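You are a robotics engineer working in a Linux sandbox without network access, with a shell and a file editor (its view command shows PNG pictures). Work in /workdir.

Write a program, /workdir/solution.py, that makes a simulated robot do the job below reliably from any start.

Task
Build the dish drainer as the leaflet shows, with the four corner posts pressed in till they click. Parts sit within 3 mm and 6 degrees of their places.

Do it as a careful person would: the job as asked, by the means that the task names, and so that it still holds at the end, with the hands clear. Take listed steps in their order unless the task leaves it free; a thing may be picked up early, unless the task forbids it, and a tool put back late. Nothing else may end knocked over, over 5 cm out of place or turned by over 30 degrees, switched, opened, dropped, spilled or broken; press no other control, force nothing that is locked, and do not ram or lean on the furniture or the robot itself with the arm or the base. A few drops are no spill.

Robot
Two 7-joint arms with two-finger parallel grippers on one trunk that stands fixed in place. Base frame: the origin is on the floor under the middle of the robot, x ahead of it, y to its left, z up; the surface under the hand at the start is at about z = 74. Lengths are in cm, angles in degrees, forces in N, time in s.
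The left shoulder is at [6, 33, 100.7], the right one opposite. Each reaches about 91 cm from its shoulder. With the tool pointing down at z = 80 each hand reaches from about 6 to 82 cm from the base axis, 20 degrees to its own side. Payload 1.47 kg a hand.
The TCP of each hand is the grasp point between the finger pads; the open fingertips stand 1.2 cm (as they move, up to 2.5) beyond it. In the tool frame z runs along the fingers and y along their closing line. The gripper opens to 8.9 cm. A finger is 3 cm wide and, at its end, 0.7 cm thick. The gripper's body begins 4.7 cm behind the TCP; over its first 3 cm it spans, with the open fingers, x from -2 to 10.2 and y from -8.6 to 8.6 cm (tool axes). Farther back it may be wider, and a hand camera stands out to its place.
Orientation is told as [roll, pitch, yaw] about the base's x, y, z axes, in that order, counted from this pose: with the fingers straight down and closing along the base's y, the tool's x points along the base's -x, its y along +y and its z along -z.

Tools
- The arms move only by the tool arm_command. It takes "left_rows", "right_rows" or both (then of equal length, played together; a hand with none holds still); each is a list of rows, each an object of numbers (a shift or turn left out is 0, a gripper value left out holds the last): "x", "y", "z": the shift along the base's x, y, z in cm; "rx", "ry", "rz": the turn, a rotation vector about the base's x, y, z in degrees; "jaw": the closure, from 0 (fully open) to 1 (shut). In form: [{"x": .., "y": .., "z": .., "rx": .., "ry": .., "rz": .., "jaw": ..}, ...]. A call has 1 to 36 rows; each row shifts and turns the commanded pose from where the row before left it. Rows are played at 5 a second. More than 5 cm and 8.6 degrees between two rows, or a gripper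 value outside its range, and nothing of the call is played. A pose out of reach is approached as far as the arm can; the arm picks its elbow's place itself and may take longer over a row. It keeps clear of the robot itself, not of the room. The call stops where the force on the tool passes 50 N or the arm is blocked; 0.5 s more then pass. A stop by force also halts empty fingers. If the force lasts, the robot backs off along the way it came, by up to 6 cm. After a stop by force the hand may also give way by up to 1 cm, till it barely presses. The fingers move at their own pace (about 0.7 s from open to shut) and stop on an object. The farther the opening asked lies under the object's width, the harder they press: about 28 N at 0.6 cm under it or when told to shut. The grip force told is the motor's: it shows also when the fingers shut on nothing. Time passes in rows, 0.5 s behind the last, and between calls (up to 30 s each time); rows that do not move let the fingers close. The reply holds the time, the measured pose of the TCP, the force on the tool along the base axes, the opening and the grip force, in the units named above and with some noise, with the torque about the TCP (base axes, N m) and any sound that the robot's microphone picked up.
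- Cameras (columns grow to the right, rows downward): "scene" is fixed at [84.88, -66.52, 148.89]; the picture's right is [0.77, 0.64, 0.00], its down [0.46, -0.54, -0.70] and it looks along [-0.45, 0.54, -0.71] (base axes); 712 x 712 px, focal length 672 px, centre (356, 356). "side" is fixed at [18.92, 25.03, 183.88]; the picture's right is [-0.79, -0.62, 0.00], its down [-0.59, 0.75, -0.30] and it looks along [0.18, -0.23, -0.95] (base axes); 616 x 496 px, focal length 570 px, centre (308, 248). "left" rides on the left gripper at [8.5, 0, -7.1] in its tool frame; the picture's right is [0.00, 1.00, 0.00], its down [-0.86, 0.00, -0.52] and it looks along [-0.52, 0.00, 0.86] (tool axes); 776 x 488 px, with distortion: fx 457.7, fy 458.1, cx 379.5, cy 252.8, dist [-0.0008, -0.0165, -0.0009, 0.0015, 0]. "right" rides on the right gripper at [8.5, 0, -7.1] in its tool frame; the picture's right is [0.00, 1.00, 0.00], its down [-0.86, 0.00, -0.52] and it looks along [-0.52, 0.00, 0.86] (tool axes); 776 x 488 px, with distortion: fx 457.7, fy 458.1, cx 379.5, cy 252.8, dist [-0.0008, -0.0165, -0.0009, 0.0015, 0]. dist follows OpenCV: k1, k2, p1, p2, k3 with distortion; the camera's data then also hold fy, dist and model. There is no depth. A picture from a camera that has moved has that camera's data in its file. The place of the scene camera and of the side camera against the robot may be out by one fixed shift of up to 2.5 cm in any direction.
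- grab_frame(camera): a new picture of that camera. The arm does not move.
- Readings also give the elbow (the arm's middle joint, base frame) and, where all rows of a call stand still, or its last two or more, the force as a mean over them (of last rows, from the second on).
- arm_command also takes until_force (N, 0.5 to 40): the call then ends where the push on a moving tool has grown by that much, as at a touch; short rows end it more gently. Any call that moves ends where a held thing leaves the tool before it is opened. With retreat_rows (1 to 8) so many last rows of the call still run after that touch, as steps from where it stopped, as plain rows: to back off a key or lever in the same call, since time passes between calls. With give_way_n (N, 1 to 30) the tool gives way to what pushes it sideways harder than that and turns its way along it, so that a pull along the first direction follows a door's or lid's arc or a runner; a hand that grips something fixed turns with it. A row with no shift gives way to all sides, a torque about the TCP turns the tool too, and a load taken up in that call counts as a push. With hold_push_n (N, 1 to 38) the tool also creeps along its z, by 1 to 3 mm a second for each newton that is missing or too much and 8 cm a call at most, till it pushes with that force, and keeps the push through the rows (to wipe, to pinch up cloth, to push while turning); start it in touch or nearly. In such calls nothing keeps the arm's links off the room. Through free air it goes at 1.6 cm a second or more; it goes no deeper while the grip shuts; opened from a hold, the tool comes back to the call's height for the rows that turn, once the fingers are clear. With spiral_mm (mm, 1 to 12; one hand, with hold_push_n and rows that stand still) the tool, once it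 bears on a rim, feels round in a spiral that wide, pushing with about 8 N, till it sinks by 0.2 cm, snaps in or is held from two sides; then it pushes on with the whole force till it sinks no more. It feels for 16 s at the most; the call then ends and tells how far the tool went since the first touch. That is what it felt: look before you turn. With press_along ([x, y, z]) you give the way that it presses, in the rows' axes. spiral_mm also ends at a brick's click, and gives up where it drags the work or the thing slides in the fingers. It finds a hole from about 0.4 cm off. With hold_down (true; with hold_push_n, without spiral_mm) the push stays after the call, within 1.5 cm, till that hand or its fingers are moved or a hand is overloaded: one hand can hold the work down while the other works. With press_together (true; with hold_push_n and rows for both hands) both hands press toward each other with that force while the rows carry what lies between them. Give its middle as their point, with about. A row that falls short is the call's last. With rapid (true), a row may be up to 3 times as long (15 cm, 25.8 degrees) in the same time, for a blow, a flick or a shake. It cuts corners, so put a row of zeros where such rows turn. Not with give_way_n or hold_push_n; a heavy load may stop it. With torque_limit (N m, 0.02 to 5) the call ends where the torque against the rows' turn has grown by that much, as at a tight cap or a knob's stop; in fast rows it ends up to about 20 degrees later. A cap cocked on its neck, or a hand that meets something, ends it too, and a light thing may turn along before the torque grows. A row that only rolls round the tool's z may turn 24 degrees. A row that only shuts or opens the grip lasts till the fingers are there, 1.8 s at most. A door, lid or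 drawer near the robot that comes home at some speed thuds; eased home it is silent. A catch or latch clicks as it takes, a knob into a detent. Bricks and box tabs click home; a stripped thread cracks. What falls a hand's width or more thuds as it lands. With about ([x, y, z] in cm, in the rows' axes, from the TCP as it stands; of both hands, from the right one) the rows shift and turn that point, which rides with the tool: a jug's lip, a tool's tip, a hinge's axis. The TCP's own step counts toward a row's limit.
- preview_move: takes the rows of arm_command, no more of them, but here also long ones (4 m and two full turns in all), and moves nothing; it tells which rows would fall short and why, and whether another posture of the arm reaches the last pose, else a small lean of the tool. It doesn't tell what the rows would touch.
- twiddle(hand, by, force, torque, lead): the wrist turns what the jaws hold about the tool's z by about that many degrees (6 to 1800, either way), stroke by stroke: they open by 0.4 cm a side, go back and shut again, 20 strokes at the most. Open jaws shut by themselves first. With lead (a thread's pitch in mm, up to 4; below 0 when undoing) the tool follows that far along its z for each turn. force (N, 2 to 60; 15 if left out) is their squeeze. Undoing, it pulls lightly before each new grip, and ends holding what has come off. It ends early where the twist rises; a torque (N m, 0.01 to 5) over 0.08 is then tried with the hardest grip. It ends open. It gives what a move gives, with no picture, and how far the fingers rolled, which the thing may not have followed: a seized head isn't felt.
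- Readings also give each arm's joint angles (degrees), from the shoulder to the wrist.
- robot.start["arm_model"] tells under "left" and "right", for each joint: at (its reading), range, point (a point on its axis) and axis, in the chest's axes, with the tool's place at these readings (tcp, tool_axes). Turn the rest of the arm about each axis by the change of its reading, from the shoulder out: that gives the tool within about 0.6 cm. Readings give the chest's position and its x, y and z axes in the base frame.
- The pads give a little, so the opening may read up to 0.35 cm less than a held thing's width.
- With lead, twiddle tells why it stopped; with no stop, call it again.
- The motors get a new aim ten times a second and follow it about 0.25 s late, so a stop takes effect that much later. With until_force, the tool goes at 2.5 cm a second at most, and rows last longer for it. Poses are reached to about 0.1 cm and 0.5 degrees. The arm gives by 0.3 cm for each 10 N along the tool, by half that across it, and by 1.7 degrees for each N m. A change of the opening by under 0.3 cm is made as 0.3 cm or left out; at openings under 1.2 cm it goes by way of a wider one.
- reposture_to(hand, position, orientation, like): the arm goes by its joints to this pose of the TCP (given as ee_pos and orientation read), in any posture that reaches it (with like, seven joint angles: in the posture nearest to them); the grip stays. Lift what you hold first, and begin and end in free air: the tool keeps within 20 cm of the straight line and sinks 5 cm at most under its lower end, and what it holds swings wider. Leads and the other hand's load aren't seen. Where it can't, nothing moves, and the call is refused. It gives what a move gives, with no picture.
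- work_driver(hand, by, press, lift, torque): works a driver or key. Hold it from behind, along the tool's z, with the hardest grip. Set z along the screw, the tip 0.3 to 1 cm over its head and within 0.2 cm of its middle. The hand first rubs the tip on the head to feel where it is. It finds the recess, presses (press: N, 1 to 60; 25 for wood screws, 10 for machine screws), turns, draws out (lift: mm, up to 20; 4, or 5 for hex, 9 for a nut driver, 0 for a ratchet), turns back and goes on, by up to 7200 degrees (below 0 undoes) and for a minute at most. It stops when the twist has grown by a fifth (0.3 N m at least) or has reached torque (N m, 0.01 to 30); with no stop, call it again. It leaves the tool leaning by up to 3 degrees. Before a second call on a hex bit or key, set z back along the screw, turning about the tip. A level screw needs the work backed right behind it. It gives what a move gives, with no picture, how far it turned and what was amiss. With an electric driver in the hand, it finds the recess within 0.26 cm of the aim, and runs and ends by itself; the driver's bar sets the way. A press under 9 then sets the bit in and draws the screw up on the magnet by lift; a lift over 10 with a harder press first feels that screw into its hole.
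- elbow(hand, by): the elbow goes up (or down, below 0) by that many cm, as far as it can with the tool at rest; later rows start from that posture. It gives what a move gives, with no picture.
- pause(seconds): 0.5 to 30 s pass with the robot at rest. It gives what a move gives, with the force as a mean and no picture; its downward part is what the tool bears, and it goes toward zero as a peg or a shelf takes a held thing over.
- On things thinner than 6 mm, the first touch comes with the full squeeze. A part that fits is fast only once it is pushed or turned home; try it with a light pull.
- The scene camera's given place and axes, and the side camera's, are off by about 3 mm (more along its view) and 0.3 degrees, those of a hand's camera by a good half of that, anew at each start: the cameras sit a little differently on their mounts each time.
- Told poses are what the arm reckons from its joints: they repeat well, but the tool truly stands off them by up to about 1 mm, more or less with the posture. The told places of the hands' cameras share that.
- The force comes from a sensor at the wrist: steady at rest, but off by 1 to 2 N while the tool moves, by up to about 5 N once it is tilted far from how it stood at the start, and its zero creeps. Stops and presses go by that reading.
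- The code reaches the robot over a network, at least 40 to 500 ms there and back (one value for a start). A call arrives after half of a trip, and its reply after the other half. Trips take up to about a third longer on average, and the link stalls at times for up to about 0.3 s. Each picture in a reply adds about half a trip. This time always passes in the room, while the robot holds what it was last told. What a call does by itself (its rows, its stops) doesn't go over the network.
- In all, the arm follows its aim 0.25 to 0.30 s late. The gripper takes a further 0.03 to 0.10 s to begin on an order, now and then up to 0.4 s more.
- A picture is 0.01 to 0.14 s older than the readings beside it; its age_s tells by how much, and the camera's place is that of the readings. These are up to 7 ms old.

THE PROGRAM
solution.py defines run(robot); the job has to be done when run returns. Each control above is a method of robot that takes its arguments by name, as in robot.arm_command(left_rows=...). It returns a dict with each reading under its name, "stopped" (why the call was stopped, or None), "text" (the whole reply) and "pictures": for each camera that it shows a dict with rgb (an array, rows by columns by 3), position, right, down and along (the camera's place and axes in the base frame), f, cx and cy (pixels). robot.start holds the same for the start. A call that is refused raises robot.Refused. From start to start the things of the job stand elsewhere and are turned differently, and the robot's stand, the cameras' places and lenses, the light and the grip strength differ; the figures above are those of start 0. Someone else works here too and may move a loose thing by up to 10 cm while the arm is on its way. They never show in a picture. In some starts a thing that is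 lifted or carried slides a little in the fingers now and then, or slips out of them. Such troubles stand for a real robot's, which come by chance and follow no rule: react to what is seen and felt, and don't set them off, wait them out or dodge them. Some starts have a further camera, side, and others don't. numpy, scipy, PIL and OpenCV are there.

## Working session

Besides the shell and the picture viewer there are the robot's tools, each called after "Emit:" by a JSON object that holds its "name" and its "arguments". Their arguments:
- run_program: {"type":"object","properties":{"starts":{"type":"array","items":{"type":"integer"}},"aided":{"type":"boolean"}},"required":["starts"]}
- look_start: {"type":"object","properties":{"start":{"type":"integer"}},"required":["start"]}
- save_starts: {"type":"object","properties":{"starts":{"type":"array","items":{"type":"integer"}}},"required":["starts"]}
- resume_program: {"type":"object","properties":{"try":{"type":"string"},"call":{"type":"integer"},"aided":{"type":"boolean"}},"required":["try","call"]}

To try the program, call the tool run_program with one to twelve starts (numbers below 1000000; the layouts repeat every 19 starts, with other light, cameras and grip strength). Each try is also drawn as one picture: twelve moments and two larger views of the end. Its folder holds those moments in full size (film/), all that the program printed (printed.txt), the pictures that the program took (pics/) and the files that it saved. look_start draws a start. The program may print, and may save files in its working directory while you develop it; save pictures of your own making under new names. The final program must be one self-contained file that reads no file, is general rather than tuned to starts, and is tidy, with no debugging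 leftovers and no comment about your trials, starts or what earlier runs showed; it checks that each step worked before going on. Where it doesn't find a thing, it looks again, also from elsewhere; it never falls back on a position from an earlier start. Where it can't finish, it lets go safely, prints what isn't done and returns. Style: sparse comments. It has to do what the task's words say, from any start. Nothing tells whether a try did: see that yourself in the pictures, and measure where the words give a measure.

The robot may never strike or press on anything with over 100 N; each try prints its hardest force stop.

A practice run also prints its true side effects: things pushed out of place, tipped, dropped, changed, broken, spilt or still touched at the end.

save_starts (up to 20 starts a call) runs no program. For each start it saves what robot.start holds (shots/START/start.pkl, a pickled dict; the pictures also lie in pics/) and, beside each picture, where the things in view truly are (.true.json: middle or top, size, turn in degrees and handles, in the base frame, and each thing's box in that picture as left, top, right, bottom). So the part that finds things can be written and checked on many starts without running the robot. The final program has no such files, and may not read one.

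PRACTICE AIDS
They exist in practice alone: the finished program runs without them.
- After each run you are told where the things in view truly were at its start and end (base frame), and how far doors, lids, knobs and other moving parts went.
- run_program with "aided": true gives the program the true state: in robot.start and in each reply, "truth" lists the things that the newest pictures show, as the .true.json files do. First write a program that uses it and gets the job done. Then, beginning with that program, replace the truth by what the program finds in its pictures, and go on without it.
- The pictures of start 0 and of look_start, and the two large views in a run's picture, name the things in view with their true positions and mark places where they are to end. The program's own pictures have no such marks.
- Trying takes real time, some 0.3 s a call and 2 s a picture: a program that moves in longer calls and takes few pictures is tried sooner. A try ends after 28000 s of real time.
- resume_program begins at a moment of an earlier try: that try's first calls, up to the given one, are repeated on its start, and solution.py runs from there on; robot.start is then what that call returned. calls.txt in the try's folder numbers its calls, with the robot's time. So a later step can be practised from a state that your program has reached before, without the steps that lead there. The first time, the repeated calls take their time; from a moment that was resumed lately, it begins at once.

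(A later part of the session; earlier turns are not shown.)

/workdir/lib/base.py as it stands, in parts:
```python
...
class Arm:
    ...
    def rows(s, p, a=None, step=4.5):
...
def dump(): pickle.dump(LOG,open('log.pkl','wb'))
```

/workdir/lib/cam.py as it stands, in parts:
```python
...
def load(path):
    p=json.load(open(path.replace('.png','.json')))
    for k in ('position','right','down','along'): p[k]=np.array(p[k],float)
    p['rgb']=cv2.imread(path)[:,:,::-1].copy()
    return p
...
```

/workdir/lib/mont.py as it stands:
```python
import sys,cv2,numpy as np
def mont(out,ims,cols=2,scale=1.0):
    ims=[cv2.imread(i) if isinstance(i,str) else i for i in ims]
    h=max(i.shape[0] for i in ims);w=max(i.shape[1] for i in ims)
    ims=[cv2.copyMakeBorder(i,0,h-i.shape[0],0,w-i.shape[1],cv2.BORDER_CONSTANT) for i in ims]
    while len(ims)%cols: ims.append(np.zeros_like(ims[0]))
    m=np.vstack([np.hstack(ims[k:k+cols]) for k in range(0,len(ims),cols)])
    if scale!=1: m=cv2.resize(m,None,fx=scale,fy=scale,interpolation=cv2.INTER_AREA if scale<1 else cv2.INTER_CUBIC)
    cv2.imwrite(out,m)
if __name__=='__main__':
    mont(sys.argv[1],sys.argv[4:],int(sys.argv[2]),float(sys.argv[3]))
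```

```bash
mkdir -p /workdir/src; cd /workdir; cat > src/10_geom.py <<'E'
"""Builds the dish drainer: every part is located by fitting its edge model to hand-camera
pictures, carried by whichever arm can reach, and inserted under sight and touch."""
import itertools

import cv2
import numpy as np
from scipy.spatial.transform import Rotation

EX, EY, EZ = np.eye(3)
TABLE = 74.0


# ---------------------------------------------------------------- frames

def frame(p=(0, 0, 0), yaw=0., pitch=0., roll=0.):
    T = np.eye(4)
    T[:3, :3] = Rotation.from_euler('xyz', [roll, pitch, yaw], degrees=True).as_matrix()
    T[:3, 3] = p
    return T


def twist(v):
    T = np.eye(4)
    T[:3, :3] = Rotation.from_rotvec(v[3:]).as_matrix()
    T[:3, 3] = v[:3]
    return T


def untwist(T):
    return np.r_[T[:3, 3], Rotation.from_matrix(T[:3, :3]).as_rotvec()]


def inv(T):
    U = np.eye(4)
    U[:3, :3] = T[:3, :3].T
    U[:3, 3] = -T[:3, :3].T @ T[:3, 3]
    return U


def put(T, p):
    return np.asarray(p, float) @ T[:3, :3].T + T[:3, 3]


def shifted(T, d):
    U = T.copy()
    U[:3, 3] += d
    return U


def norm(v):
    return np.linalg.norm(v, axis=-1)


def unit(v):
    v = np.asarray(v, float)
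    return v / np.maximum(norm(v), 1e-9)[..., None]


def yaw_of(T):
    return np.degrees(np.arctan2(T[1, 0], T[0, 0]))


def angle(a, b):
    return np.degrees(np.arccos(np.clip(unit(a) @ unit(b), -1, 1)))


def wrap(a):
    return (a + 180.) % 360. - 180.


def along(a, b):
    """A frame midway between a and b whose z runs from a to b."""
    z = unit(np.subtract(b, a))
    x = unit(np.cross(EY if abs(z[1]) < .9 else EX, z))
    T = np.eye(4)
    T[:3] = np.c_[x, np.cross(z, x), z, np.add(a, b) / 2]
    return T


class Solids:
    """Boxes and cylinders: frames, half sizes, roundness and the body that each belongs to."""

    def __init__(self, items):
        self.items = items
        self.T = np.array([i[0] for i in items]).reshape(-1, 4, 4)
        self.half = np.array([i[1] for i in items]).reshape(-1, 3)
        self.round = np.array([i[2] for i in items], bool)
        self.owner = np.array([id(i[3]) for i in items])

    def near(self, p, radius):
        keep = self.distance(np.array([p])).min(0) < radius if self.items else []
        return Solids([i for i, k in zip(self.items, keep) if k])

    def distance(self, P):
        q = np.abs(np.einsum('mji,nmj->nmi', self.T[:, :3, :3], P[:, None] - self.T[:, :3, 3], optimize=True))
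        q[:, self.round, 0] = np.hypot(q[:, self.round, 0], q[:, self.round, 1])
        q[:, self.round, 1] = 0
        q -= self.half
        return norm(np.maximum(q, 0)) + np.minimum(q.max(-1), 0)

    def gap(self, P):
        return self.distance(P).min() if self.items else 9.

    def hide(self, P, eye, own, margin=.08):
        """Which of the points P on the body own cannot be seen from eye."""
        hidden = np.zeros(len(P), bool)
        d = unit(eye - P)
        for T, half, is_round, owner in zip(self.T, self.half, self.round, self.owner):
            to = T[:3, 3] - P
            k = np.flatnonzero(norm(to - d * np.maximum((to * d).sum(1), 0)[:, None]) < norm(half) + margin)
            if not len(k):
                continue
            h = half + (-.025 if owner == id(own) else margin)
            o, v = -to[k] @ T[:3, :3], d[k] @ T[:3, :3] + 1e-9
            t0, t1 = (-h - o) / v, (h - o) / v
            lo, hi = np.minimum(t0, t1), np.maximum(t0, t1)
            if is_round:
                a = (v[:, :2] ** 2).sum(1)
                b = (o[:, :2] * v[:, :2]).sum(1)
                root = np.sqrt(np.maximum(b * b - a * ((o[:, :2] ** 2).sum(1) - h[0] ** 2), 0))
                lo[:, :2], hi[:, :2] = ((-b - root) / a)[:, None], ((-b + root) / a)[:, None]
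            hidden[k] |= np.minimum(hi.min(1), norm(eye - P[k])) > np.maximum(lo.max(1), .3) + 1e-6
        return hidden
E
cat > src/20_shapes.py <<'E'


# ---------------------------------------------------------------- the parts

class Shape:
    """Edge samples and solids of a part. Its origin is the middle of its underside, z is up.
    A sample is a point, a tangent, the way to the brighter side (zero if not known), and for the
    outline of a rod its signed radius."""

    def __init__(self):
        self.rows, self.solids = [], []

    def edge(self, P, tangent, bright=0., radius=0.):
        n = np.ones((len(P), 1))
        self.rows.append(np.c_[P, n * unit(tangent), n * bright * np.ones(3), n * radius])

    def line(self, a, b, bright=0., radius=0., step=.4):
        n = max(2, round(norm(np.subtract(b, a)) / step + .01))
        self.edge(a + np.outer((np.arange(n) + .5) / n, np.subtract(b, a)), np.subtract(b, a), bright, radius)

    def circle(self, x, y, z, r, bright=0, n=16):
        a = (np.arange(n) + .5) * 2 * np.pi / n
        out = np.c_[np.cos(a), np.sin(a), 0 * a]
        self.edge((x, y, z) + r * out, np.cross(EZ, out), bright * out)

    def outline(self, x, y, z, hx, hy, corner=0., bright=0, step=.4):
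        for s, t in itertools.product((-1, 1), repeat=2):
            a, b = hx - corner, hy - corner
            self.line((x + s * hx, y, z), (x + s * hx, y + t * b, z), bright * s * EX, step=step)
            self.line((x, y + t * hy, z), (x + s * a, y + t * hy, z), bright * t * EY, step=step)
            if corner:
                q = np.radians([15, 45, 75])
                out = np.c_[s * np.cos(q), t * np.sin(q), 0 * q]
                self.edge((x + s * a, y + t * b, z) + corner * out, np.cross(EZ, out), bright * out)

    def box(self, x, y, z0, z1, hx, hy):
        self.solids.append((frame((x, y, (z0 + z1) / 2)), (hx, hy, (z1 - z0) / 2), False))

    def walls(self, x, z0, z1, hx, hy, thick):
        for s in (-1, 1):
            self.box(x + s * (hx - thick / 2), 0, z0, z1, thick / 2, hy)
            self.box(x, s * (hy - thick / 2), z0, z1, hx, thick / 2)

    def block(self, x, y, z0, z1, hx, hy, foot=True, step=.4):
        self.box(x, y, z0, z1, hx, hy)
        for z in (z1, z0)[:1 + foot]:
            self.outline(x, y, z, hx, hy, step=step)
        for s, t in itertools.product((-1, 1), repeat=2):
            self.line((x + s * hx, y + t * hy, z0), (x + s * hx, y + t * hy, z1), step=step)

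    def rod(self, a, b, r, step=.25):
        self.solids.append((along(a, b), (r, r, norm(np.subtract(b, a)) / 2), True))
        for s in (-r, r):
            self.line(a, b, radius=s, step=step)

    def done(self):
        E = np.vstack(self.rows)
        self.P, self.tangent, self.bright, self.radius = E[:, :3], E[:, 3:6], E[:, 6:9], E[:, 9]
        return self


D = dict(floor=.4, rim=1.4, rimx=14., rimy=10., rimw=.35, rimc=1.5, sx=12.3, sy=8.3, sz=2.2, so=1.1, si=.78,
         px=-3.4, pl=8., py=4., pz=1.8, pr=.35, pt=.22, fx=9.2, fhx=2.9, fhy=4.65, fz=1.8, fw=.3,
         rl=8., rr=.42, rs=2.5, rh=.36, ll=12.3, lr=.42, lp=4.5, lh=.4,
         hr=4.05, hw=.3, hz=4.05, cx=2.5, cy=4.25, cz=8.5, cc=.6, cw=.25,
         dw=2.1, dt=.15, dz=9.5, tr=.7, tz=6.5, tp=.35, tl=8., tt=.22, gr=.62, gc=.65, gz=5.2, gt=.4,
         bx=14.5, by=14., postx=.5, posty=11., pbl=12.5, pbw=1.3, pbz=2.2, pegy=5.8, gbl=12.4, gbw=.95, gbz=1.6,
         dvx=-7., dvy=-.8, dbl=.9, dbw=2.8, dbz=2.6, lx=14.4, ly=13., kx=8., ky=0., kl=12., kw=.9, kz=2.2, kg=4.05)


def base_shape():
    s = Shape()
    s.box(0, 0, 0, D['floor'], 14, 10)
    s.walls(0, 0, D['rim'], D['rimx'], D['rimy'], D['rimw'])
    s.outline(0, 0, D['rim'], D['rimx'], D['rimy'], D['rimc'], step=.8)
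    s.outline(0, 0, D['rim'], D['rimx'] - D['rimw'], D['rimy'] - D['rimw'], D['rimc'] - D['rimw'], 1, step=.8)
    s.walls(D['fx'], 0, D['fz'], D['fhx'], D['fhy'], D['fw'])
    s.outline(D['fx'], 0, D['fz'], D['fhx'], D['fhy'], bright=-1)
    s.outline(D['fx'], 0, D['fz'], D['fhx'] - D['fw'], D['fhy'] - D['fw'], bright=1)
    for i, j in itertools.product((-1, 1), repeat=2):
        x, y = i * D['sx'], j * D['sy']
        s.solids.append((frame((x, y, D['sz'] / 2)), (D['so'], D['so'], D['sz'] / 2), True))
        s.circle(x, y, D['sz'], D['so'], -1, 24)
        s.circle(x, y, D['sz'], D['si'], 1, 24)
        x, y = D['px'] + i * D['pl'], j * D['py']
        s.rod((x, y, D['floor'] + .1), (x, y, D['pz'] - .3), D['pr'])
        s.circle(x, y, D['pz'], D['pt'], -1, 10)
    return s.done()


def bar_shape(hx, hy, height, holes):
    s = Shape()
    s.block(0, 0, 0, height, hx, hy)
    for (x, r), z in itertools.product(holes, (0, height)):
        s.circle(x, 0, z, r, 1, 12)
    return s.done()


def hoop_shape():
    s = Shape()
    a = np.radians(np.arange(0, 181, 15))
    R = D['hr']
    path = np.vstack([(0, R, 0), np.c_[0 * a, R * np.cos(a), D['hz'] + R * np.sin(a)], (0, -R, 0)])
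    for p, q in zip(path, path[1:]):
        s.rod(p, q, D['hw'], step=.35)
    for y in (-R, R):
        s.circle(0, y, 0, D['hw'] - .05, n=12)
    return s.done()


def holder_shape():
    s = Shape()
    s.box(0, 0, 0, D['cz'], D['cx'], D['cy'])
    s.outline(0, 0, D['cz'], D['cx'], D['cy'], D['cc'])
    s.outline(0, 0, D['cz'], D['cx'] - D['cw'], D['cy'] - D['cw'], D['cc'] - D['cw'], 1)
    return s.done()


def divider_shape():
    s = Shape()
    s.block(0, 0, 0, D['dz'], D['dw'], D['dt'], step=.3)
    return s.done()


def post_shape():
    s = Shape()
    s.rod((0, 0, .15), (0, 0, D['tz']), D['tr'])
    s.rod((0, 0, D['tz']), (0, 0, D['tl'] - .3), D['tp'])
    s.circle(0, 0, .15, D['tr'], n=20)
    s.circle(0, 0, D['tz'], D['tr'], n=20)
    s.circle(0, 0, D['tl'], D['tt'], n=10)
    return s.done()


def peg_shape():
    s = Shape()
    s.rod((0, 0, .3), (0, 0, 1.2), .35)
    s.rod((0, 0, 1.2), (0, 0, D['gz']), D['gr'])
    s.rod((0, 0, D['gz']), (0, 0, 6.2), D['gc'])
    s.circle(0, 0, 0, .22, n=10)
    s.circle(0, 0, 1.2, D['gr'], n=20)
    s.circle(0, 0, D['gz'], D['gc'], n=20)
    s.circle(0, 0, 6.4, D['gt'], n=12)
    return s.done()


def tray_shape():
    s = Shape()
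    s.block(0, 0, 0, 1, D['bx'], D['by'], False, .8)
    s.block(D['postx'], D['posty'], 1, D['pbz'], D['pbl'], D['pbw'], False, .6)
    s.block(D['postx'], D['pegy'], 1, D['gbz'], D['gbl'], D['gbw'], False, .6)
    s.block(D['dvx'], D['dvy'], 1, D['dbz'], D['dbl'], D['dbw'], False)
    return s.done()


def rack_shape():
    s = Shape()
    s.block(0, 0, 0, 1, D['lx'], D['ly'], False, .8)
    for j in (-1, 1):
        s.block(D['kx'] + j * D['kg'], D['ky'], 1, D['kz'], D['kw'], D['kl'], False, .6)
    return s.done()


def make_shapes():
    return dict(base=base_shape(), hoop=hoop_shape(), holder=holder_shape(), divider=divider_shape(), post=post_shape(),
                peg=peg_shape(), tray=tray_shape(), rack=rack_shape(),
                runner=bar_shape(8.8, 1., 1.6, [(s * D['rl'], D['rr']) for s in (-1, 1)] + [((i - 2.5) * D['rs'], D['rh']) for i in range(6)]),
                rail=bar_shape(13.5, .9, 1.4, [(s * x, r) for s in (-1, 1) for x, r in ((D['ll'], D['lr']), (D['lp'], D['lh']))]))


SHAPES = make_shapes()


class Body:
    """A thing in the room; its pose is kept against its parent (another body, a hand or the room)."""

    def __init__(self, kind, local, parent=None):
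        self.kind, self.local, self.parent = kind, local, parent

    @property
    def shape(self):
        return SHAPES[self.kind]

    def pose(self, view=None):
        return self.local if self.parent is None else self.parent.pose(view) @ self.local

    def attach(self, parent):
        T = self.pose()
        self.parent = parent
        self.local = T if parent is None else inv(parent.pose()) @ T

    def line(self):
        return [self] + (self.parent.line() if isinstance(self.parent, Body) else [])

    def solids(self, view=None):
        T = self.pose(view)
        return [(T @ F, half, is_round, self) for F, half, is_round in self.shape.solids]


def finger_reach(width):
    """How far the fingertips stand beyond the TCP at this opening."""
    return np.interp(width, (0, 1.5, 3, 4.5, 6, 7.5, 8.9), (2.5, 2.52, 2.48, 2.35, 2.12, 1.75, 1.2))


def hand_boxes(width):
    """The gripper as boxes in the tool frame, each as its x, y and z range."""
    w, tip = width / 2, finger_reach(width)
    out, low = np.interp(width, (0, 3, 6, 8.9), (5.3, 6.5, 7.8, 8.7)), np.interp(width, (0, 3, 6, 8.9), (3.6, 4., 4.8, 6.))
    half = [(1.55, w, w + .7, tip - 3.9, tip), (.8, w + .7, w + 1.3, tip - 3.9, tip - .8),
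            (1.5, w, w + 1.75, tip - 7.3, tip - 3.9), (.75, w + 1.7, w + 2.8, tip - 7.3, tip - 4.9),
            (.75, w + 2.7, out, -low - 3.5, -low + .4)]
    boxes = [(-x, x, *sorted((s * y0, s * y1)), z0, z1) for x, y0, y1, z0, z1 in half for s in (-1, 1)]
    return boxes + [(-2.8, 3., -5., 5., -9., -4.5), (-3.8, 3.8, -5., 5., -20., -9.), (-5.9, -3., -2.2, 2.2, -11.8, -7.9),
                    (7.2, 10.9, -1.8, 1.8, -9.8, -6.2), (3., 8., -.6, .6, -12.5, -9.)]


def hand_solids(T, width):
    return [(T @ frame(np.reshape(b, (3, 2)).mean(1)), np.diff(np.reshape(b, (3, 2))).ravel() / 2, False, None)
            for b in hand_boxes(width)]
E
cat > src/30_fit.py <<'E'


# ---------------------------------------------------------------- pictures and edge fitting

class View:
    """One undistorted picture, with the hands as they stood. The camera is told @ lens.local."""

    def __init__(self, picture, lens, hands):
        self.K = np.array([[picture['f'], 0, picture['cx']], [0, picture.get('fy', picture['f']), picture['cy']], [0, 0, 1.]])
        rgb = np.ascontiguousarray(picture['rgb'], np.float32)
        self.size = rgb.shape[1::-1]
        grid = cv2.initUndistortRectifyMap(self.K, np.array(picture.get('dist', [0] * 5), float), None, self.K, self.size, cv2.CV_32F)
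        rgb = cv2.remap(rgb, *grid, cv2.INTER_CUBIC, borderMode=cv2.BORDER_REPLICATE)
        light = rgb @ np.float32([.3, .55, .15])
        warm = cv2.GaussianBlur(rgb[..., 0] - rgb[..., 2], (0, 0), .9)
        self.image = cv2.GaussianBlur(np.dstack([light, warm]), (0, 0), .7).astype(np.float16)
        self.told, self.lens, self.hands = told_camera(picture), lens, hands
        self.slack = Body(None, np.eye(4))

    def camera(self):
        return shifted(self.told @ self.lens.local, self.slack.local[:3, 3])

    def project(self, P):
        c = put(inv(self.camera()), P)
        z = np.maximum(c[..., 2:], 1e-3)
        return c[..., :2] / z * self.K.diagonal()[:2] + self.K[:2, 2], c

    def inside(self, uv, pad=3):
        return ((uv > pad) & (uv < np.array(self.size) - 1 - pad)).all(-1)

    def sample(self, uv):
        uv = uv.astype(np.float32)
        return cv2.remap(self.image.astype(np.float32), uv[..., 0], uv[..., 1], cv2.INTER_CUBIC, borderMode=cv2.BORDER_REPLICATE)

    def blockers(self, bodies):
        return Solids([s for b in bodies for s in b.solids(self)] + [s for T, w in self.hands.values() for s in hand_solids(T, w)])


def told_camera(picture):
    T = np.eye(4)
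    T[:3, :3] = Rotation.from_matrix(np.c_[picture['right'], picture['down'], picture['along']]).as_matrix()
    T[:3, 3] = picture['position']
    return T


class Edges:
    """The samples of one body that show in one view, and the picture's edges near each of them."""

    def __init__(self, view, body, blockers):
        self.view, self.body, self.index = view, body, np.arange(len(body.shape.P))
        P, tangent, _ = self.world()
        eye = view.camera()[:3, 3]
        uv, c = view.project(P)
        k = np.flatnonzero(view.inside(uv) & (c[:, 2] > 3) & (norm(np.cross(tangent, unit(eye - P))) > .2))
        self.index = k[~blockers.hide(P[k], eye, body)]

    def world(self):
        s, k, T = self.body.shape, self.index, self.body.pose(self.view)
        P, tangent = put(T, s.P[k]), s.tangent[k] @ T[:3, :3].T
        across = unit(np.cross(tangent, self.view.camera()[:3, 3] - P))
        return P + across * s.radius[k, None], tangent, s.bright[k] @ T[:3, :3].T

    def search(self, reach):
        """Finds the four strongest edges across each sample, within reach (cm) of it."""
        P, tangent, bright = self.world()
        uv, c = self.view.project(P)
        t = unit(self.view.project(P + .01 * tangent)[0] - uv)
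        self.normal = t[:, ::-1] * (1, -1)
        sign = np.sign(((self.view.project(P + .01 * bright)[0] - uv) * self.normal).sum(1))[:, None]
        self.scale = self.view.K[0, 0] / c[:, 2]
        n = int(min(40, reach * self.scale.max() + 3) * 2)
        s = np.arange(-n, n + 1) / 2
        profile = sum(self.view.sample((uv + o * t)[:, None] + s[:, None] * self.normal[:, None]) for o in (-1.2, 0, 1.2)) / 3
        g = profile[:, 2:] - profile[:, :-2]
        power = np.hypot(g[..., 0], .8 * g[..., 1]) * np.where(sign * g[..., 0] < 0, .15, 1)
        power /= 1.5 + .025 * profile[:, 1:-1, 0]
        a, b, d = power[:, :-2], power[:, 1:-1], power[:, 2:]
        peak = np.where((b > a) & (b >= d), b, 0)
        best = np.argsort(-peak, axis=1)[:, :4]
        place = s[2:-2] + .25 * (a - d) / np.minimum(a - 2 * b + d, -1e-6)
        self.place = np.take_along_axis(place, best, 1) + (uv * self.normal).sum(1)[:, None]
        strength = np.take_along_axis(peak, best, 1) ** 2
        self.strength = strength / (1.5 + strength)

    def match(self, spread):
        """Each sample's way to its edge (pixels), its weight, and how that way changes as the point moves."""
        P = self.world()[0]
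        uv, c = self.view.project(P)
        off = self.place - (uv * self.normal).sum(1)[:, None]
        sigma = np.maximum(spread * self.scale, .55)[:, None]
        w = self.strength * np.exp(-.5 * (off / sigma) ** 2)
        total = w.sum(1) + 1e-9
        nf = self.normal * self.view.K.diagonal()[:2] / c[:, 2:]
        slope = np.c_[nf, -(nf * c[:, :2]).sum(1) / c[:, 2]] @ self.view.camera()[:3, :3].T
        return P, (w * off).sum(1) / total, total / (total + .3) / sigma[:, 0] ** 2, slope

    def support(self):
        off = self.place - (self.view.project(self.world()[0])[0] * self.normal).sum(1)[:, None]
        return (self.strength * np.exp(-.5 * (off / np.maximum(.035 * self.scale, 1.)[:, None]) ** 2)).max(1)


class Free:
    """Lets a body move in a fit, by about shift (cm) and turn (degrees) along and about the axes of
    pivot, a frame in the body's own coordinates."""

    def __init__(self, body, shift, turn, pivot=np.eye(4)):
        self.body, self.pivot, self.start, self.x = body, pivot, body.local.copy(), np.zeros(6)
        self.sigma = np.r_[np.ones(3) * shift, np.radians(np.ones(3) * turn)] + 1e-5

    def step(self, dx):
        self.x += dx
        self.body.local = self.start @ self.pivot @ twist(self.x) @ inv(self.pivot)

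    def slopes(self, edges, P, slope):
        view = edges.view
        if self.body is view.slack:
            return np.c_[-slope, 0 * slope]
        if self.body is view.lens:
            F, slope = view.camera(), -slope
        elif self.body in edges.body.line():
            F = self.body.pose(view) @ self.pivot
        else:
            return None
        return np.c_[slope @ F[:3, :3], np.cross(P - F[:3, 3], slope) @ F[:3, :3]]


def fit(views, bodies, free, scene, reach=.4):
    """Moves the free bodies till the edges of bodies lie on those in the views. Returns for each body
    the share of its visible samples that found an edge, and their number."""
    spreads = [s for s in (1., .6, .35, .2, .12, .07) if s < reach] + [.04, .02]
    prior = np.concatenate([f.sigma for f in free]) ** -2 if free else None
    for stage, spread in enumerate(spreads if free else spreads[-1:]):
        if stage == 0 or spread in (.2, .04):
            sets = []
            for view in views:
                blockers = view.blockers(scene)
                sets += [e for e in (Edges(view, b, blockers) for b in bodies) if len(e.index) > 3]
        for e in sets:
            e.search(2.5 * spread)
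        for _ in range(4 if free else 0):
            H, g = np.diag(prior), -prior * np.concatenate([f.x for f in free])
            for e in sets:
                P, off, weight, slope = e.match(spread)
                blocks = [(i, J) for i, J in enumerate(f.slopes(e, P, slope) for f in free) if J is not None]
                if blocks:
                    k = np.concatenate([np.arange(6) + 6 * i for i, _ in blocks])
                    J = np.hstack([J for _, J in blocks])
                    JW = J.T * weight * .3
                    H[np.ix_(k, k)] += JW @ J
                    g[k] += JW @ off
            for f, dx in zip(free, np.linalg.solve(H, g).reshape(-1, 6)):
                f.step(dx)
    found = {b: np.concatenate([e.support() for e in sets if e.body is b] + [[]]) for b in bodies}
    return {b: (s.mean() if len(s) else 0., len(s)) for b, s in found.items()}
E
cat > lib/dev.py <<'E'
import glob,pickle,sys,numpy as np,cv2
sys.path.insert(0,'/workdir/lib')
from mont import mont
exec(compile(''.join(open(f).read() for f in sorted(glob.glob('/workdir/src/*.py'))),'src','exec'))
np.set_printoptions(precision=3,suppress=True,linewidth=170)
def draw(view,bodies,scene=None,zoom=1,box=None,gamma=.8):
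    im=view.image.astype(np.float32); l,w=im[...,0],im[...,1]
    im=np.dstack([l-.7*w,l,l+.3*w]).clip(0,255); im=(255*(im/255)**gamma).astype(np.uint8)
    x0,y0,x1,y1=box or (0,0,*view.size)
    im=cv2.resize(im[y0:y1,x0:x1],None,fx=zoom,fy=zoom,interpolation=cv2.INTER_CUBIC)
    bl=view.blockers(scene or bodies)
    for b in bodies:
        e=Edges(view,b,bl)
        if len(e.index)<1: continue
        e.search(.05); s=e.support()
        for uv,q in zip(view.project(e.world()[0])[0],s):
            p=((uv-(x0,y0)+.5)*zoom-.5)
            c=(0,255,0) if q>.35 else (0,0,255)
            if zoom>=2: cv2.circle(im,tuple(int(round(a*16)) for a in p),14,c,-1,cv2.LINE_AA,4)
            else: cv2.circle(im,tuple(int(round(a*16)) for a in p),10,c,-1,cv2.LINE_AA,4)
    return im
def desc(T): return np.r_[T[:3,3],Rotation.from_matrix(T[:3,:3]).as_euler('xyz',degrees=True)]
E
cat > lib/data16.py <<'E'
from dev import *
L=pickle.load(open('/workdir/runs/003_start16/log.pkl','rb'))
lens={a:Body(None,np.eye(4)) for a in ('left','right')}
def mk(l):
    hands={}
    for a,(p,R,w) in l['arms'].items():
        T=np.eye(4);T[:3,:3]=R;T[:3,3]=p;hands[a]=(T,w)
    return View(l['pic'],lens[l['side']],hands)
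V=[mk(l) for l in L]
E
cat > t1.py <<'E'
import sys; sys.path.insert(0,'lib')
from data16 import *
import time
base=Body('base',frame((44.8,-9.2,74),-89))
vs=[V[i] for i in (0,1,2,23,24,25)]
t=time.time()
r=fit(vs,[base],[Free(base,(.5,.5,.01),(.01,.01,2))]+[Free(l,.2,.2) for l in lens.values()],[base],.7)
print(r.values(),time.time()-t,desc(base.local),[desc(l.local) for l in lens.values()])
mont('v/a.png',[draw(V[1],[base],zoom=2,box=(60,60,700,420)),draw(V[24],[base],zoom=2,box=(60,0,700,400))],1)
E
python3 t1.py
```

```text
dict_values([(0.0, 0)]) 0.13135957717895508 [ 44.8  -9.2  74.    0.    0.  -89. ] [array([0., 0., 0., 0., 0., 0.]), array([0., 0., 0., 0., 0., 0.])]
```

View /workdir/v/a.png

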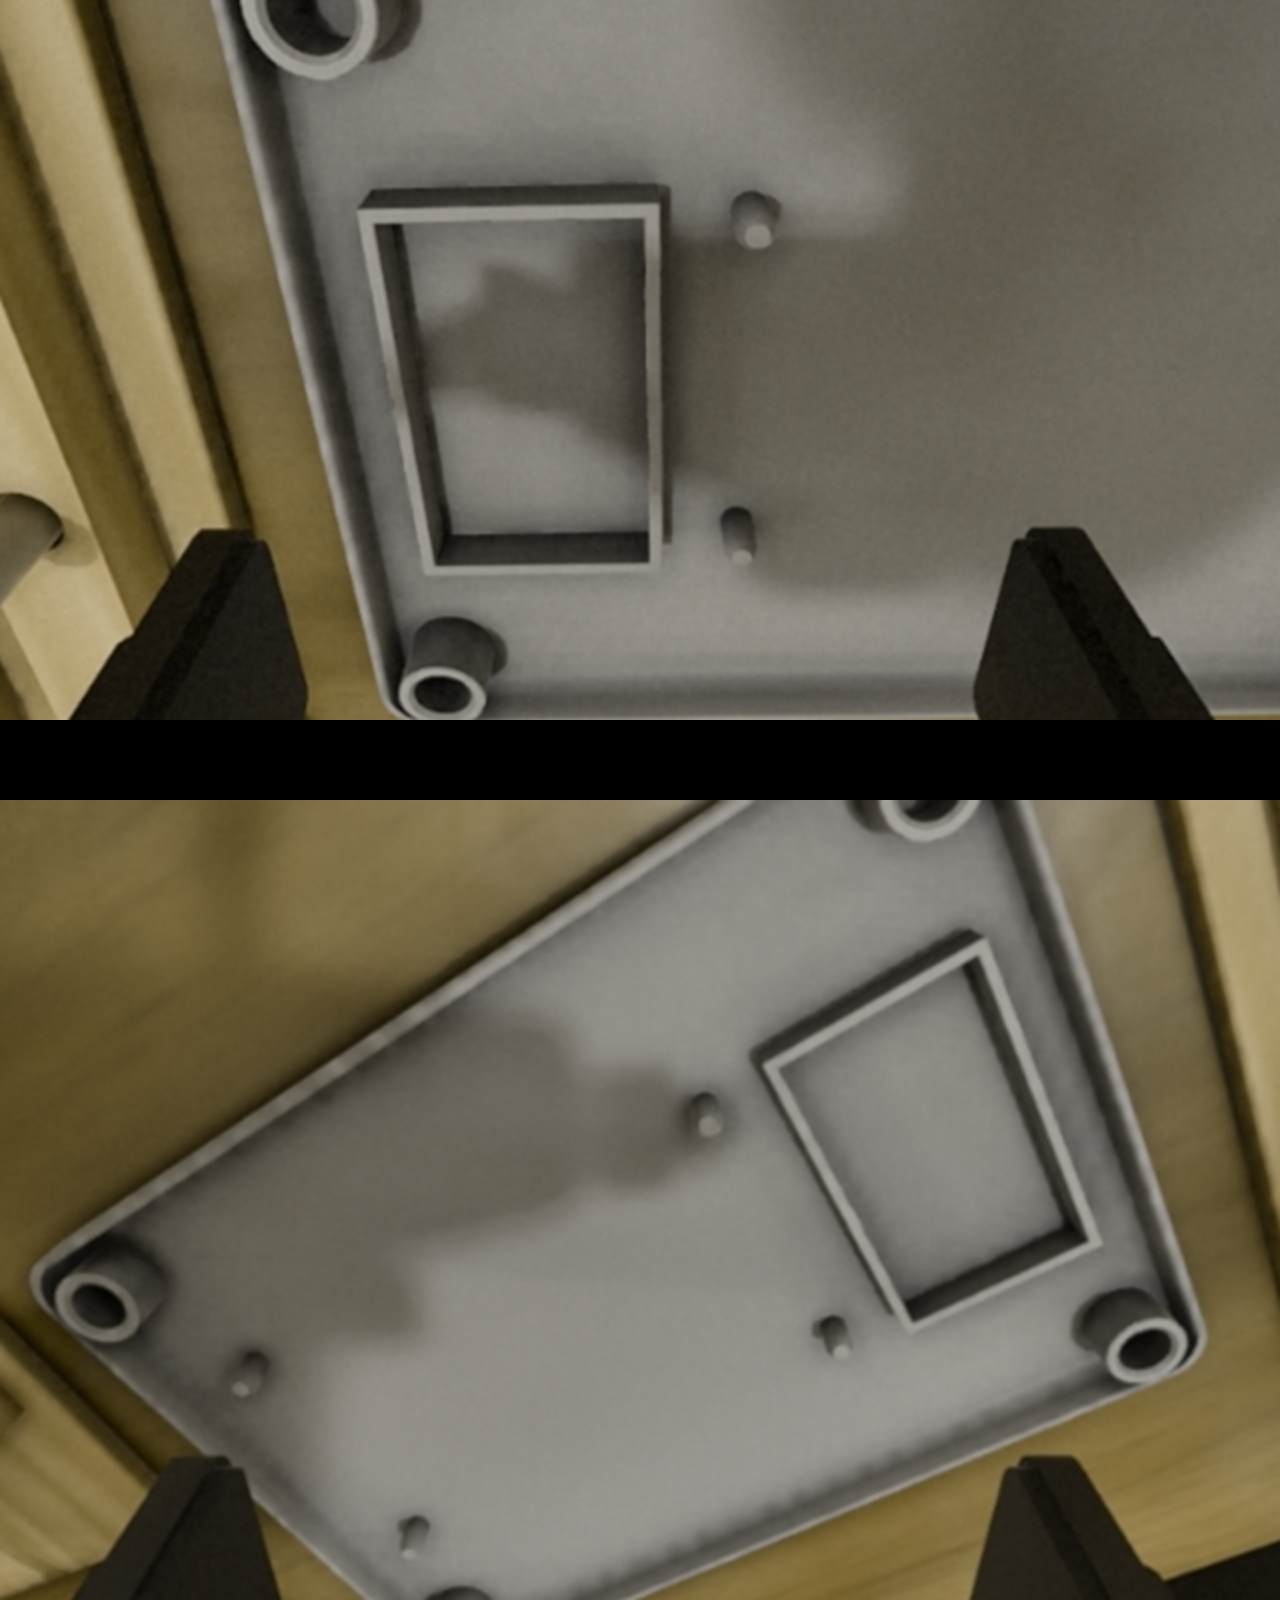

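```bash
cd /workdir; python3 - <<'E'
s=open('src/30_fit.py').read()
s=s.replace("""        return Solids([s for b in bodies for s in b.solids(self)] + [s for T, w in self.hands.values() for s in hand_solids(T, w)])
""","""        hands = [s for T, w in self.hands.values() for s in hand_solids(T, w) if norm(s[0][:3, 3] - self.told[:3, 3]) > 5]
        return Solids([s for b in bodies for s in b.solids(self)] + hands)
""")
open('src/30_fit.py','w').write(s)
E
cat >> lib/dev.py <<'E'
def fitdims(views,bodies,free,scene,names,spreads=(.2,.12,.07,.04,.03,.02,.02),sig=.3):
    D0={n:D[n] for n in names}
    for spread in spreads:
        sets=[]
        for v in views:
            bl=v.blockers(scene); sets+=[e for e in (Edges(v,b,bl) for b in bodies) if len(e.index)>3]
        for e in sets: e.search(2.5*spread)
        ms=[e.match(spread) for e in sets]
        dP=[]
        for n in names:
            old=dict(SHAPES); D[n]+=1e-5; SHAPES.update(make_shapes())
            dP.append([(e.world()[0]-m[0])/1e-5 if len(SHAPES[e.body.kind].P)==len(old[e.body.kind].P) else 0*m[0] for e,m in zip(sets,ms)]); D[n]-=1e-5; SHAPES.update(old)
        prior=np.r_[np.concatenate([f.sigma for f in free])**-2,np.ones(len(names))/sig**2]
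        H=np.diag(prior); g=-prior*np.r_[np.concatenate([f.x for f in free]),[D[n]-D0[n] for n in names]]
        for k,(e,(P,off,w,slope)) in enumerate(zip(sets,ms)):
            J=np.hstack([(lambda j: np.zeros((len(P),6)) if j is None else j)(f.slopes(e,P,slope)) for f in free]+[(d[k]*slope).sum(1)[:,None] for d in dP])
            H+=(J.T*w*.3)@J; g+=(J.T*w*.3)@off
        dx=np.linalg.solve(H,g)*1.3; sd=np.sqrt(np.diag(np.linalg.inv(H)))
        for i,f in enumerate(free): f.step(dx[6*i:6*i+6])
        for n,d in zip(names,dx[6*len(free):]): D[n]+=d
        SHAPES.update(make_shapes())
    print(', '.join(f'{n}={D[n]:.3f}({s:.3f})' for n,s in zip(names,sd[6*len(free):])))
E
cat > t1.py <<'E'
import sys; sys.path.insert(0,'lib')
from data16 import *
import time
base=Body('base',frame((44.8,-9.2,74),-89))
vs=[V[i] for i in (0,1,2,3,4,6,9,23,24,25)]
t=time.time()
fr=[Free(base,(.5,.5,.001),(.01,.01,2))]+[Free(l,.2,.2) for l in lens.values()]+[Free(v.slack,.03,0) for v in vs]
r=fit(vs,[base],fr,[base],.7)
print(r.values(),time.time()-t,desc(base.local),[desc(l.local) for l in lens.values()])
names='rim rimx rimy rimw rimc sx sy sz so si px pl py pz pr pt fx fhx fhy fz fw'.split()
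for k in range(3):
    fitdims(vs,[base],fr,[base],names,(.3,.2,.2,.12,.12,.07,.07,.04,.03,.02,.02) if k<1 else (.1,.07,.05,.03,.02,.02,.02))
    print(desc(base.local),[desc(l.local) for l in lens.values()])
print([v.slack.local[:3,3] for v in vs])
mont('v/a.png',[draw(V[1],[base],zoom=2,box=(160,50,560,420)),draw(V[24],[base],zoom=2,box=(360,30,700,400))],2)
E
python3 t1.py
```

```text
dict_values([(np.float64(0.5027379850221303), 4264)]) 1.4652581214904785 [ 44.663  -9.324  74.     -0.      0.003 -88.908] [array([ 0.156, -0.002,  0.252, -0.051,  0.041, -0.042]), array([ 0.069, -0.036, -0.164,  0.007, -0.114,  0.089])]
rim=1.699(0.105), rimx=14.020(0.024), rimy=10.019(0.018), rimw=0.280(0.004), rimc=1.256(0.028), sx=12.223(0.021), sy=8.211(0.014), sz=2.182(0.105), so=1.103(0.003), si=0.713(0.003), px=-3.208(0.007), pl=7.912(0.014), py=4.004(0.008), pz=1.855(0.105), pr=0.395(0.003), pt=0.238(0.003), fx=9.417(0.016), fhx=2.864(0.006), fhy=4.617(0.009), fz=1.621(0.105), fw=0.301(0.004)
[ 44.678  -9.229  74.     -0.006  -0.006 -88.965] [array([ 0.191, -0.024,  0.146, -0.019, -0.01 ,  0.055]), array([-0.056, -0.131, -0.163, -0.258,  0.117,  0.185])]
rim=1.719(0.105), rimx=14.018(0.024), rimy=10.018(0.018), rimw=0.279(0.004), rimc=1.238(0.023), sx=12.222(0.021), sy=8.211(0.014), sz=2.200(0.105), so=1.103(0.003), si=0.712(0.003), px=-3.208(0.007), pl=7.911(0.014), py=4.003(0.008), pz=1.875(0.105), pr=0.395(0.003), pt=0.238(0.003), fx=9.416(0.016), fhx=2.864(0.006), fhy=4.617(0.009), fz=1.641(0.105), fw=0.301(0.004)
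[ 44.677  -9.229  74.     -0.007  -0.006 -88.965] [array([ 0.193, -0.013,  0.131, -0.02 , -0.014,  0.053]), array([-0.056, -0.124, -0.178, -0.265,  0.115,  0.184])]
rim=1.729(0.105), rimx=14.017(0.024), rimy=10.018(0.018), rimw=0.279(0.004), rimc=1.238(0.023), sx=12.222(0.021), sy=8.211(0.014), sz=2.210(0.105), so=1.103(0.003), si=0.712(0.003), px=-3.207(0.007), pl=7.911(0.014), py=4.003(0.008), pz=1.885(0.105), pr=0.395(0.003), pt=0.238(0.003), fx=9.416(0.016), fhx=2.864(0.006), fhy=4.617(0.009), fz=1.651(0.105), fw=0.300(0.004)
[ 44.677  -9.229  74.     -0.007  -0.006 -88.965] [array([ 0.193, -0.008,  0.124, -0.02 , -0.014,  0.054]), array([-0.056, -0.119, -0.186, -0.266,  0.115,  0.184])]
[array([ 0.005, -0.002, -0.018]), array([ 0.006, -0.014, -0.011]), array([-0.007,  0.005,  0.002]), array([ 0.002,  0.005, -0.003]), array([0.006, 0.004, 0.006]), array([0.002, 0.002, 0.011]), array([-0.018, -0.001,  0.015]), array([0.008, 0.01 , 0.052]), array([ 0.001, -0.015, -0.011]), array([-0.005,  0.006, -0.043])]
```

View /workdir/v/a.png

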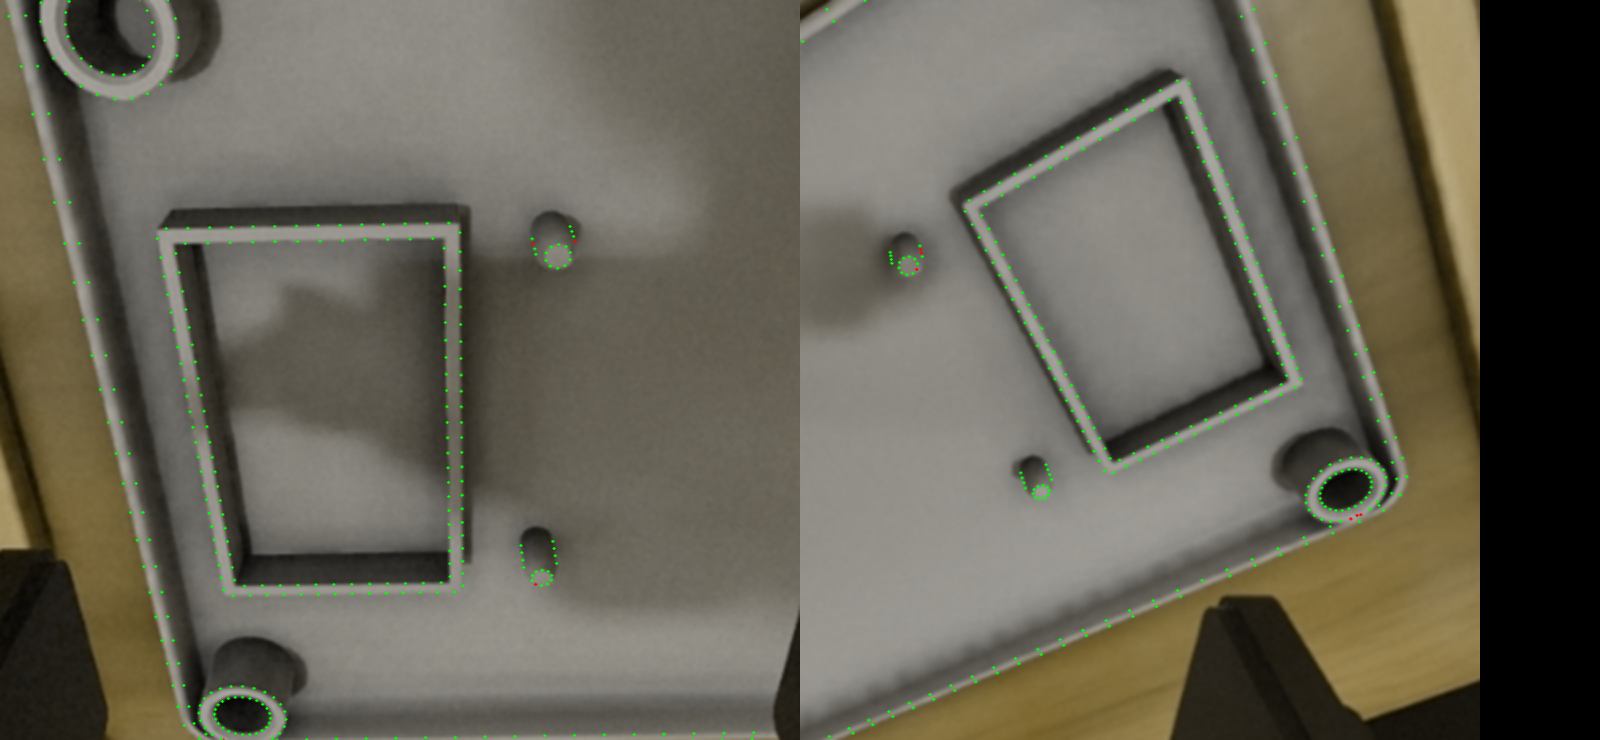

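```bash
cd /workdir; cat > t1.py <<'E'
import sys; sys.path.insert(0,'lib')
from data16 import *
import time
D.update(rim=1.72,rimw=.28,rimc=1.24,sx=12.2,sy=8.2,sz=2.2,so=1.1,si=.715,px=-3.2,pl=7.9,pz=1.875,pr=.4,pt=.24,fx=9.4,fhx=2.86,fhy=4.61,fz=1.64,rl=7.9,ll=12.2,hr=4.0,hz=4.1,kg=4.,
  postx=0,posty=10.9,pegy=5.7,dvx=-7.4,dvy=-.9,kx=7.9)
SHAPES.update(make_shapes())
base=Body('base',frame((44.68,-9.23,74),-89))
lens['left'].local=twist([.193,-.008,.124,0,0,0]); lens['right'].local=twist([-.056,-.119,-.186,*np.radians([-.266,.115,.184])])
tray=Body('tray',frame((43.5,-40.4,74))); rack=Body('rack',frame((40.93,22.24,74),-5))
rails=[Body('rail',frame((0,y,1)),tray) for y in (-7.2,-12)]
pegs=[Body('peg',frame((x,5.7,1.4)),tray) for x in (-10.5,-3.5,3.5,10.5)]
posts=[Body('post',frame((x,10.9,1.2)),tray) for x in (-10.5,-3.5,3.5,10.5)]
div=Body('divider',frame((-7.4,-.9,1.3),90),tray)
hoops=[Body('hoop',frame((7.9,(i-2.5)*4.1,1.2),90),rack) for i in range(6)]
runs=[Body('runner',frame((48.8,37.6,75),1,0,90)@frame((0,0,-.8))),Body('runner',frame((24.5,28.2,75),84,0,90)@frame((0,0,-.8)))]
holder=Body('holder',frame((41.2,-58.1,74),102))
allb=[base,tray,rack,div,holder]+rails+pegs+posts+hoops+runs
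vs=[V[i] for i in (0,1,2,6,12,13,14,15,16,17,18,19,20,21,22,23,24,25,26,27,28,29,30,31,32,37,42,47,57)]
def F():
    return [Free(b,(.3,.3,.001),(.01,.01,1)) for b in (base,tray,rack,holder)]+[Free(l,.2,.2) for l in lens.values()]+[Free(v.slack,.03,0) for v in vs]+\
   [Free(b,(.2,.2,.001),(0,0,.5)) for b in rails]+[Free(b,(.2,.2,.001),(2,2,0)) for b in pegs+posts]+[Free(div,(.3,.3,.001),(3,1,1))]+[Free(b,(.1,.1,.001),(.1,3,.3)) for b in hoops]+[Free(b,(.2,.001,.2),(0,1,0)) for b in runs]
names='rim sz pz fz rl rr rs rh ll lr lp lh hr hw hz cx cy cz cc cw dw dt dz tr tz tp tl tt gr gc gz gt bx by postx posty pbl pbw pbz pegy gbl gbw gbz dvx dvy dbl dbw dbz lx ly kx ky kl kw kz kg'.split()
for k in range(2):
    fitdims(vs,allb,F(),allb,names,(.3,.2,.2,.12,.12,.07,.07,.04,.03) if k<1 else (.15,.1,.07,.05,.03,.02,.02))
print([desc(l.local) for l in lens.values()])
for b in allb: print(b.kind,desc(b.local))
pickle.dump((D,[b.local for b in allb],{k:l.local for k,l in lens.items()}),open('v/fit.pkl','wb'))
mont('v/a.png',[draw(V[13],allb,zoom=2,box=(160,0,640,400)),draw(V[26],allb,zoom=2,box=(160,0,640,400))],2)
E
time python3 t1.py
```

```text
rim=1.983(0.005), sz=2.455(0.005), pz=2.124(0.009), fz=1.895(0.005), rl=7.904(0.010), rr=0.389(0.008), rs=2.504(0.003), rh=0.312(0.004), ll=12.243(0.008), lr=0.424(0.005), lp=4.513(0.006), lh=0.425(0.004), hr=3.996(0.003), hw=0.298(0.001), hz=4.048(0.008), cx=2.253(0.005), cy=4.029(0.007), cz=8.544(0.007), cc=0.480(0.027), cw=0.021(0.006), dw=2.181(0.003), dt=0.012(0.003), dz=9.717(0.013), tr=0.708(0.002), tz=6.630(0.008), tp=0.405(0.004), tl=8.139(0.009), tt=0.246(0.005), gr=0.630(0.002), gc=0.649(0.003), gz=5.247(0.010), gt=0.454(0.004), bx=14.465(0.005), by=14.010(0.006), postx=-0.006(0.011), posty=10.818(0.006), pbl=12.486(0.012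), pbw=1.401(0.003), pbz=3.023(0.006), pegy=5.591(0.007), gbl=12.430(0.017), gbw=1.281(0.004), gbz=2.077(0.010), dvx=-7.482(0.008), dvy=-0.989(0.008), dbl=0.706(0.005), dbw=2.798(0.007), dbz=3.196(0.012), lx=14.463(0.007), ly=12.993(0.007), kx=7.986(0.007), ky=0.226(0.013), kl=12.146(0.012), kw=1.092(0.004), kz=2.227(0.014), kg=3.996(0.004)
rim=1.978(0.005), sz=2.451(0.005), pz=2.120(0.008), fz=1.891(0.005), rl=7.898(0.009), rr=0.391(0.007), rs=2.502(0.003), rh=0.313(0.004), ll=12.242(0.007), lr=0.424(0.005), lp=4.511(0.005), lh=0.426(0.004), hr=3.993(0.003), hw=0.300(0.001), hz=4.049(0.007), cx=2.237(0.004), cy=4.004(0.005), cz=8.552(0.006), cc=0.427(0.020), cw=0.006(0.004), dw=2.170(0.003), dt=0.001(0.002), dz=9.670(0.008), tr=0.709(0.001), tz=6.635(0.007), tp=0.407(0.003), tl=8.141(0.008), tt=0.244(0.004), gr=0.633(0.002), gc=0.650(0.002), gz=5.248(0.008), gt=0.452(0.003), bx=14.466(0.005), by=14.007(0.006), postx=-0.000(0.010), posty=10.815(0.006), pbl=12.487(0.012), pbw=1.400(0.003), pbz=3.023(0.006), pegy=5.555(0.006), gbl=12.457(0.015), gbw=1.279(0.003), gbz=2.180(0.009), dvx=-7.479(0.007), dvy=-0.993(0.008), dbl=0.712(0.005), dbw=2.797(0.006), dbz=3.203(0.011), lx=14.457(0.007), ly=12.980(0.006), kx=8.018(0.007), ky=0.300(0.012), kl=12.197(0.012), kw=1.119(0.004), kz=2.081(0.012), kg=4.006(0.004)
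[array([ 0.18 ,  0.089, -0.022, -0.023,  0.048,  0.041]), array([-0.026,  0.099, -0.304, -0.278,  0.043,  0.1  ])]
base [ 44.742  -9.225  74.     -0.024  -0.015 -88.922]
tray [ 43.474 -40.273  74.001  -0.05    0.02   -0.   ]
rack [40.811 22.043 73.998 -0.005  0.012 -4.557]
divider [-6.921 -0.958  1.297 -2.487 -0.223 90.469]
holder [ 41.187 -58.212  74.      0.     -0.001 101.882]
rail [ 0.011 -7.417  1.001 -0.     0.     0.043]
rail [  0.013 -12.235   1.001  -0.      0.      0.035]
peg [-10.505   5.532   1.4     0.148  -0.048  -0.   ]
peg [-3.494  5.521  1.4    0.011 -0.027 -0.   ]
peg [ 3.515  5.529  1.4    0.089  0.025 -0.   ]
peg [10.54   5.53   1.4    0.051 -0.18  -0.   ]
post [-10.496  10.824   1.2    -0.018  -0.09    0.   ]
post [-3.497 10.833  1.2    0.015  0.007 -0.   ]
post [ 3.503 10.826  1.2   -0.055  0.082 -0.   ]
post [10.516 10.803  1.2   -0.179 -0.002  0.   ]
hoop [  7.977 -10.188   1.2     0.037  -0.006  89.87 ]
hoop [ 7.99  -6.108  1.2   -0.002  0.129 89.972]
hoop [ 7.995 -1.994  1.2   -0.027  0.013 89.813]
hoop [ 7.993  2.133  1.2    0.022 -0.335 89.649]
hoop [ 8.007  6.142  1.2    0.028  0.258 89.974]
hoop [ 8.013 10.24   1.2   -0.027  0.215 90.031]
runner [48.754 38.263 75.    90.     0.     0.985]
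runner [23.678 28.128 75.001 90.     0.    83.848]
real	3m31.187s
user	3m30.590s
sys	0m6.284s
```

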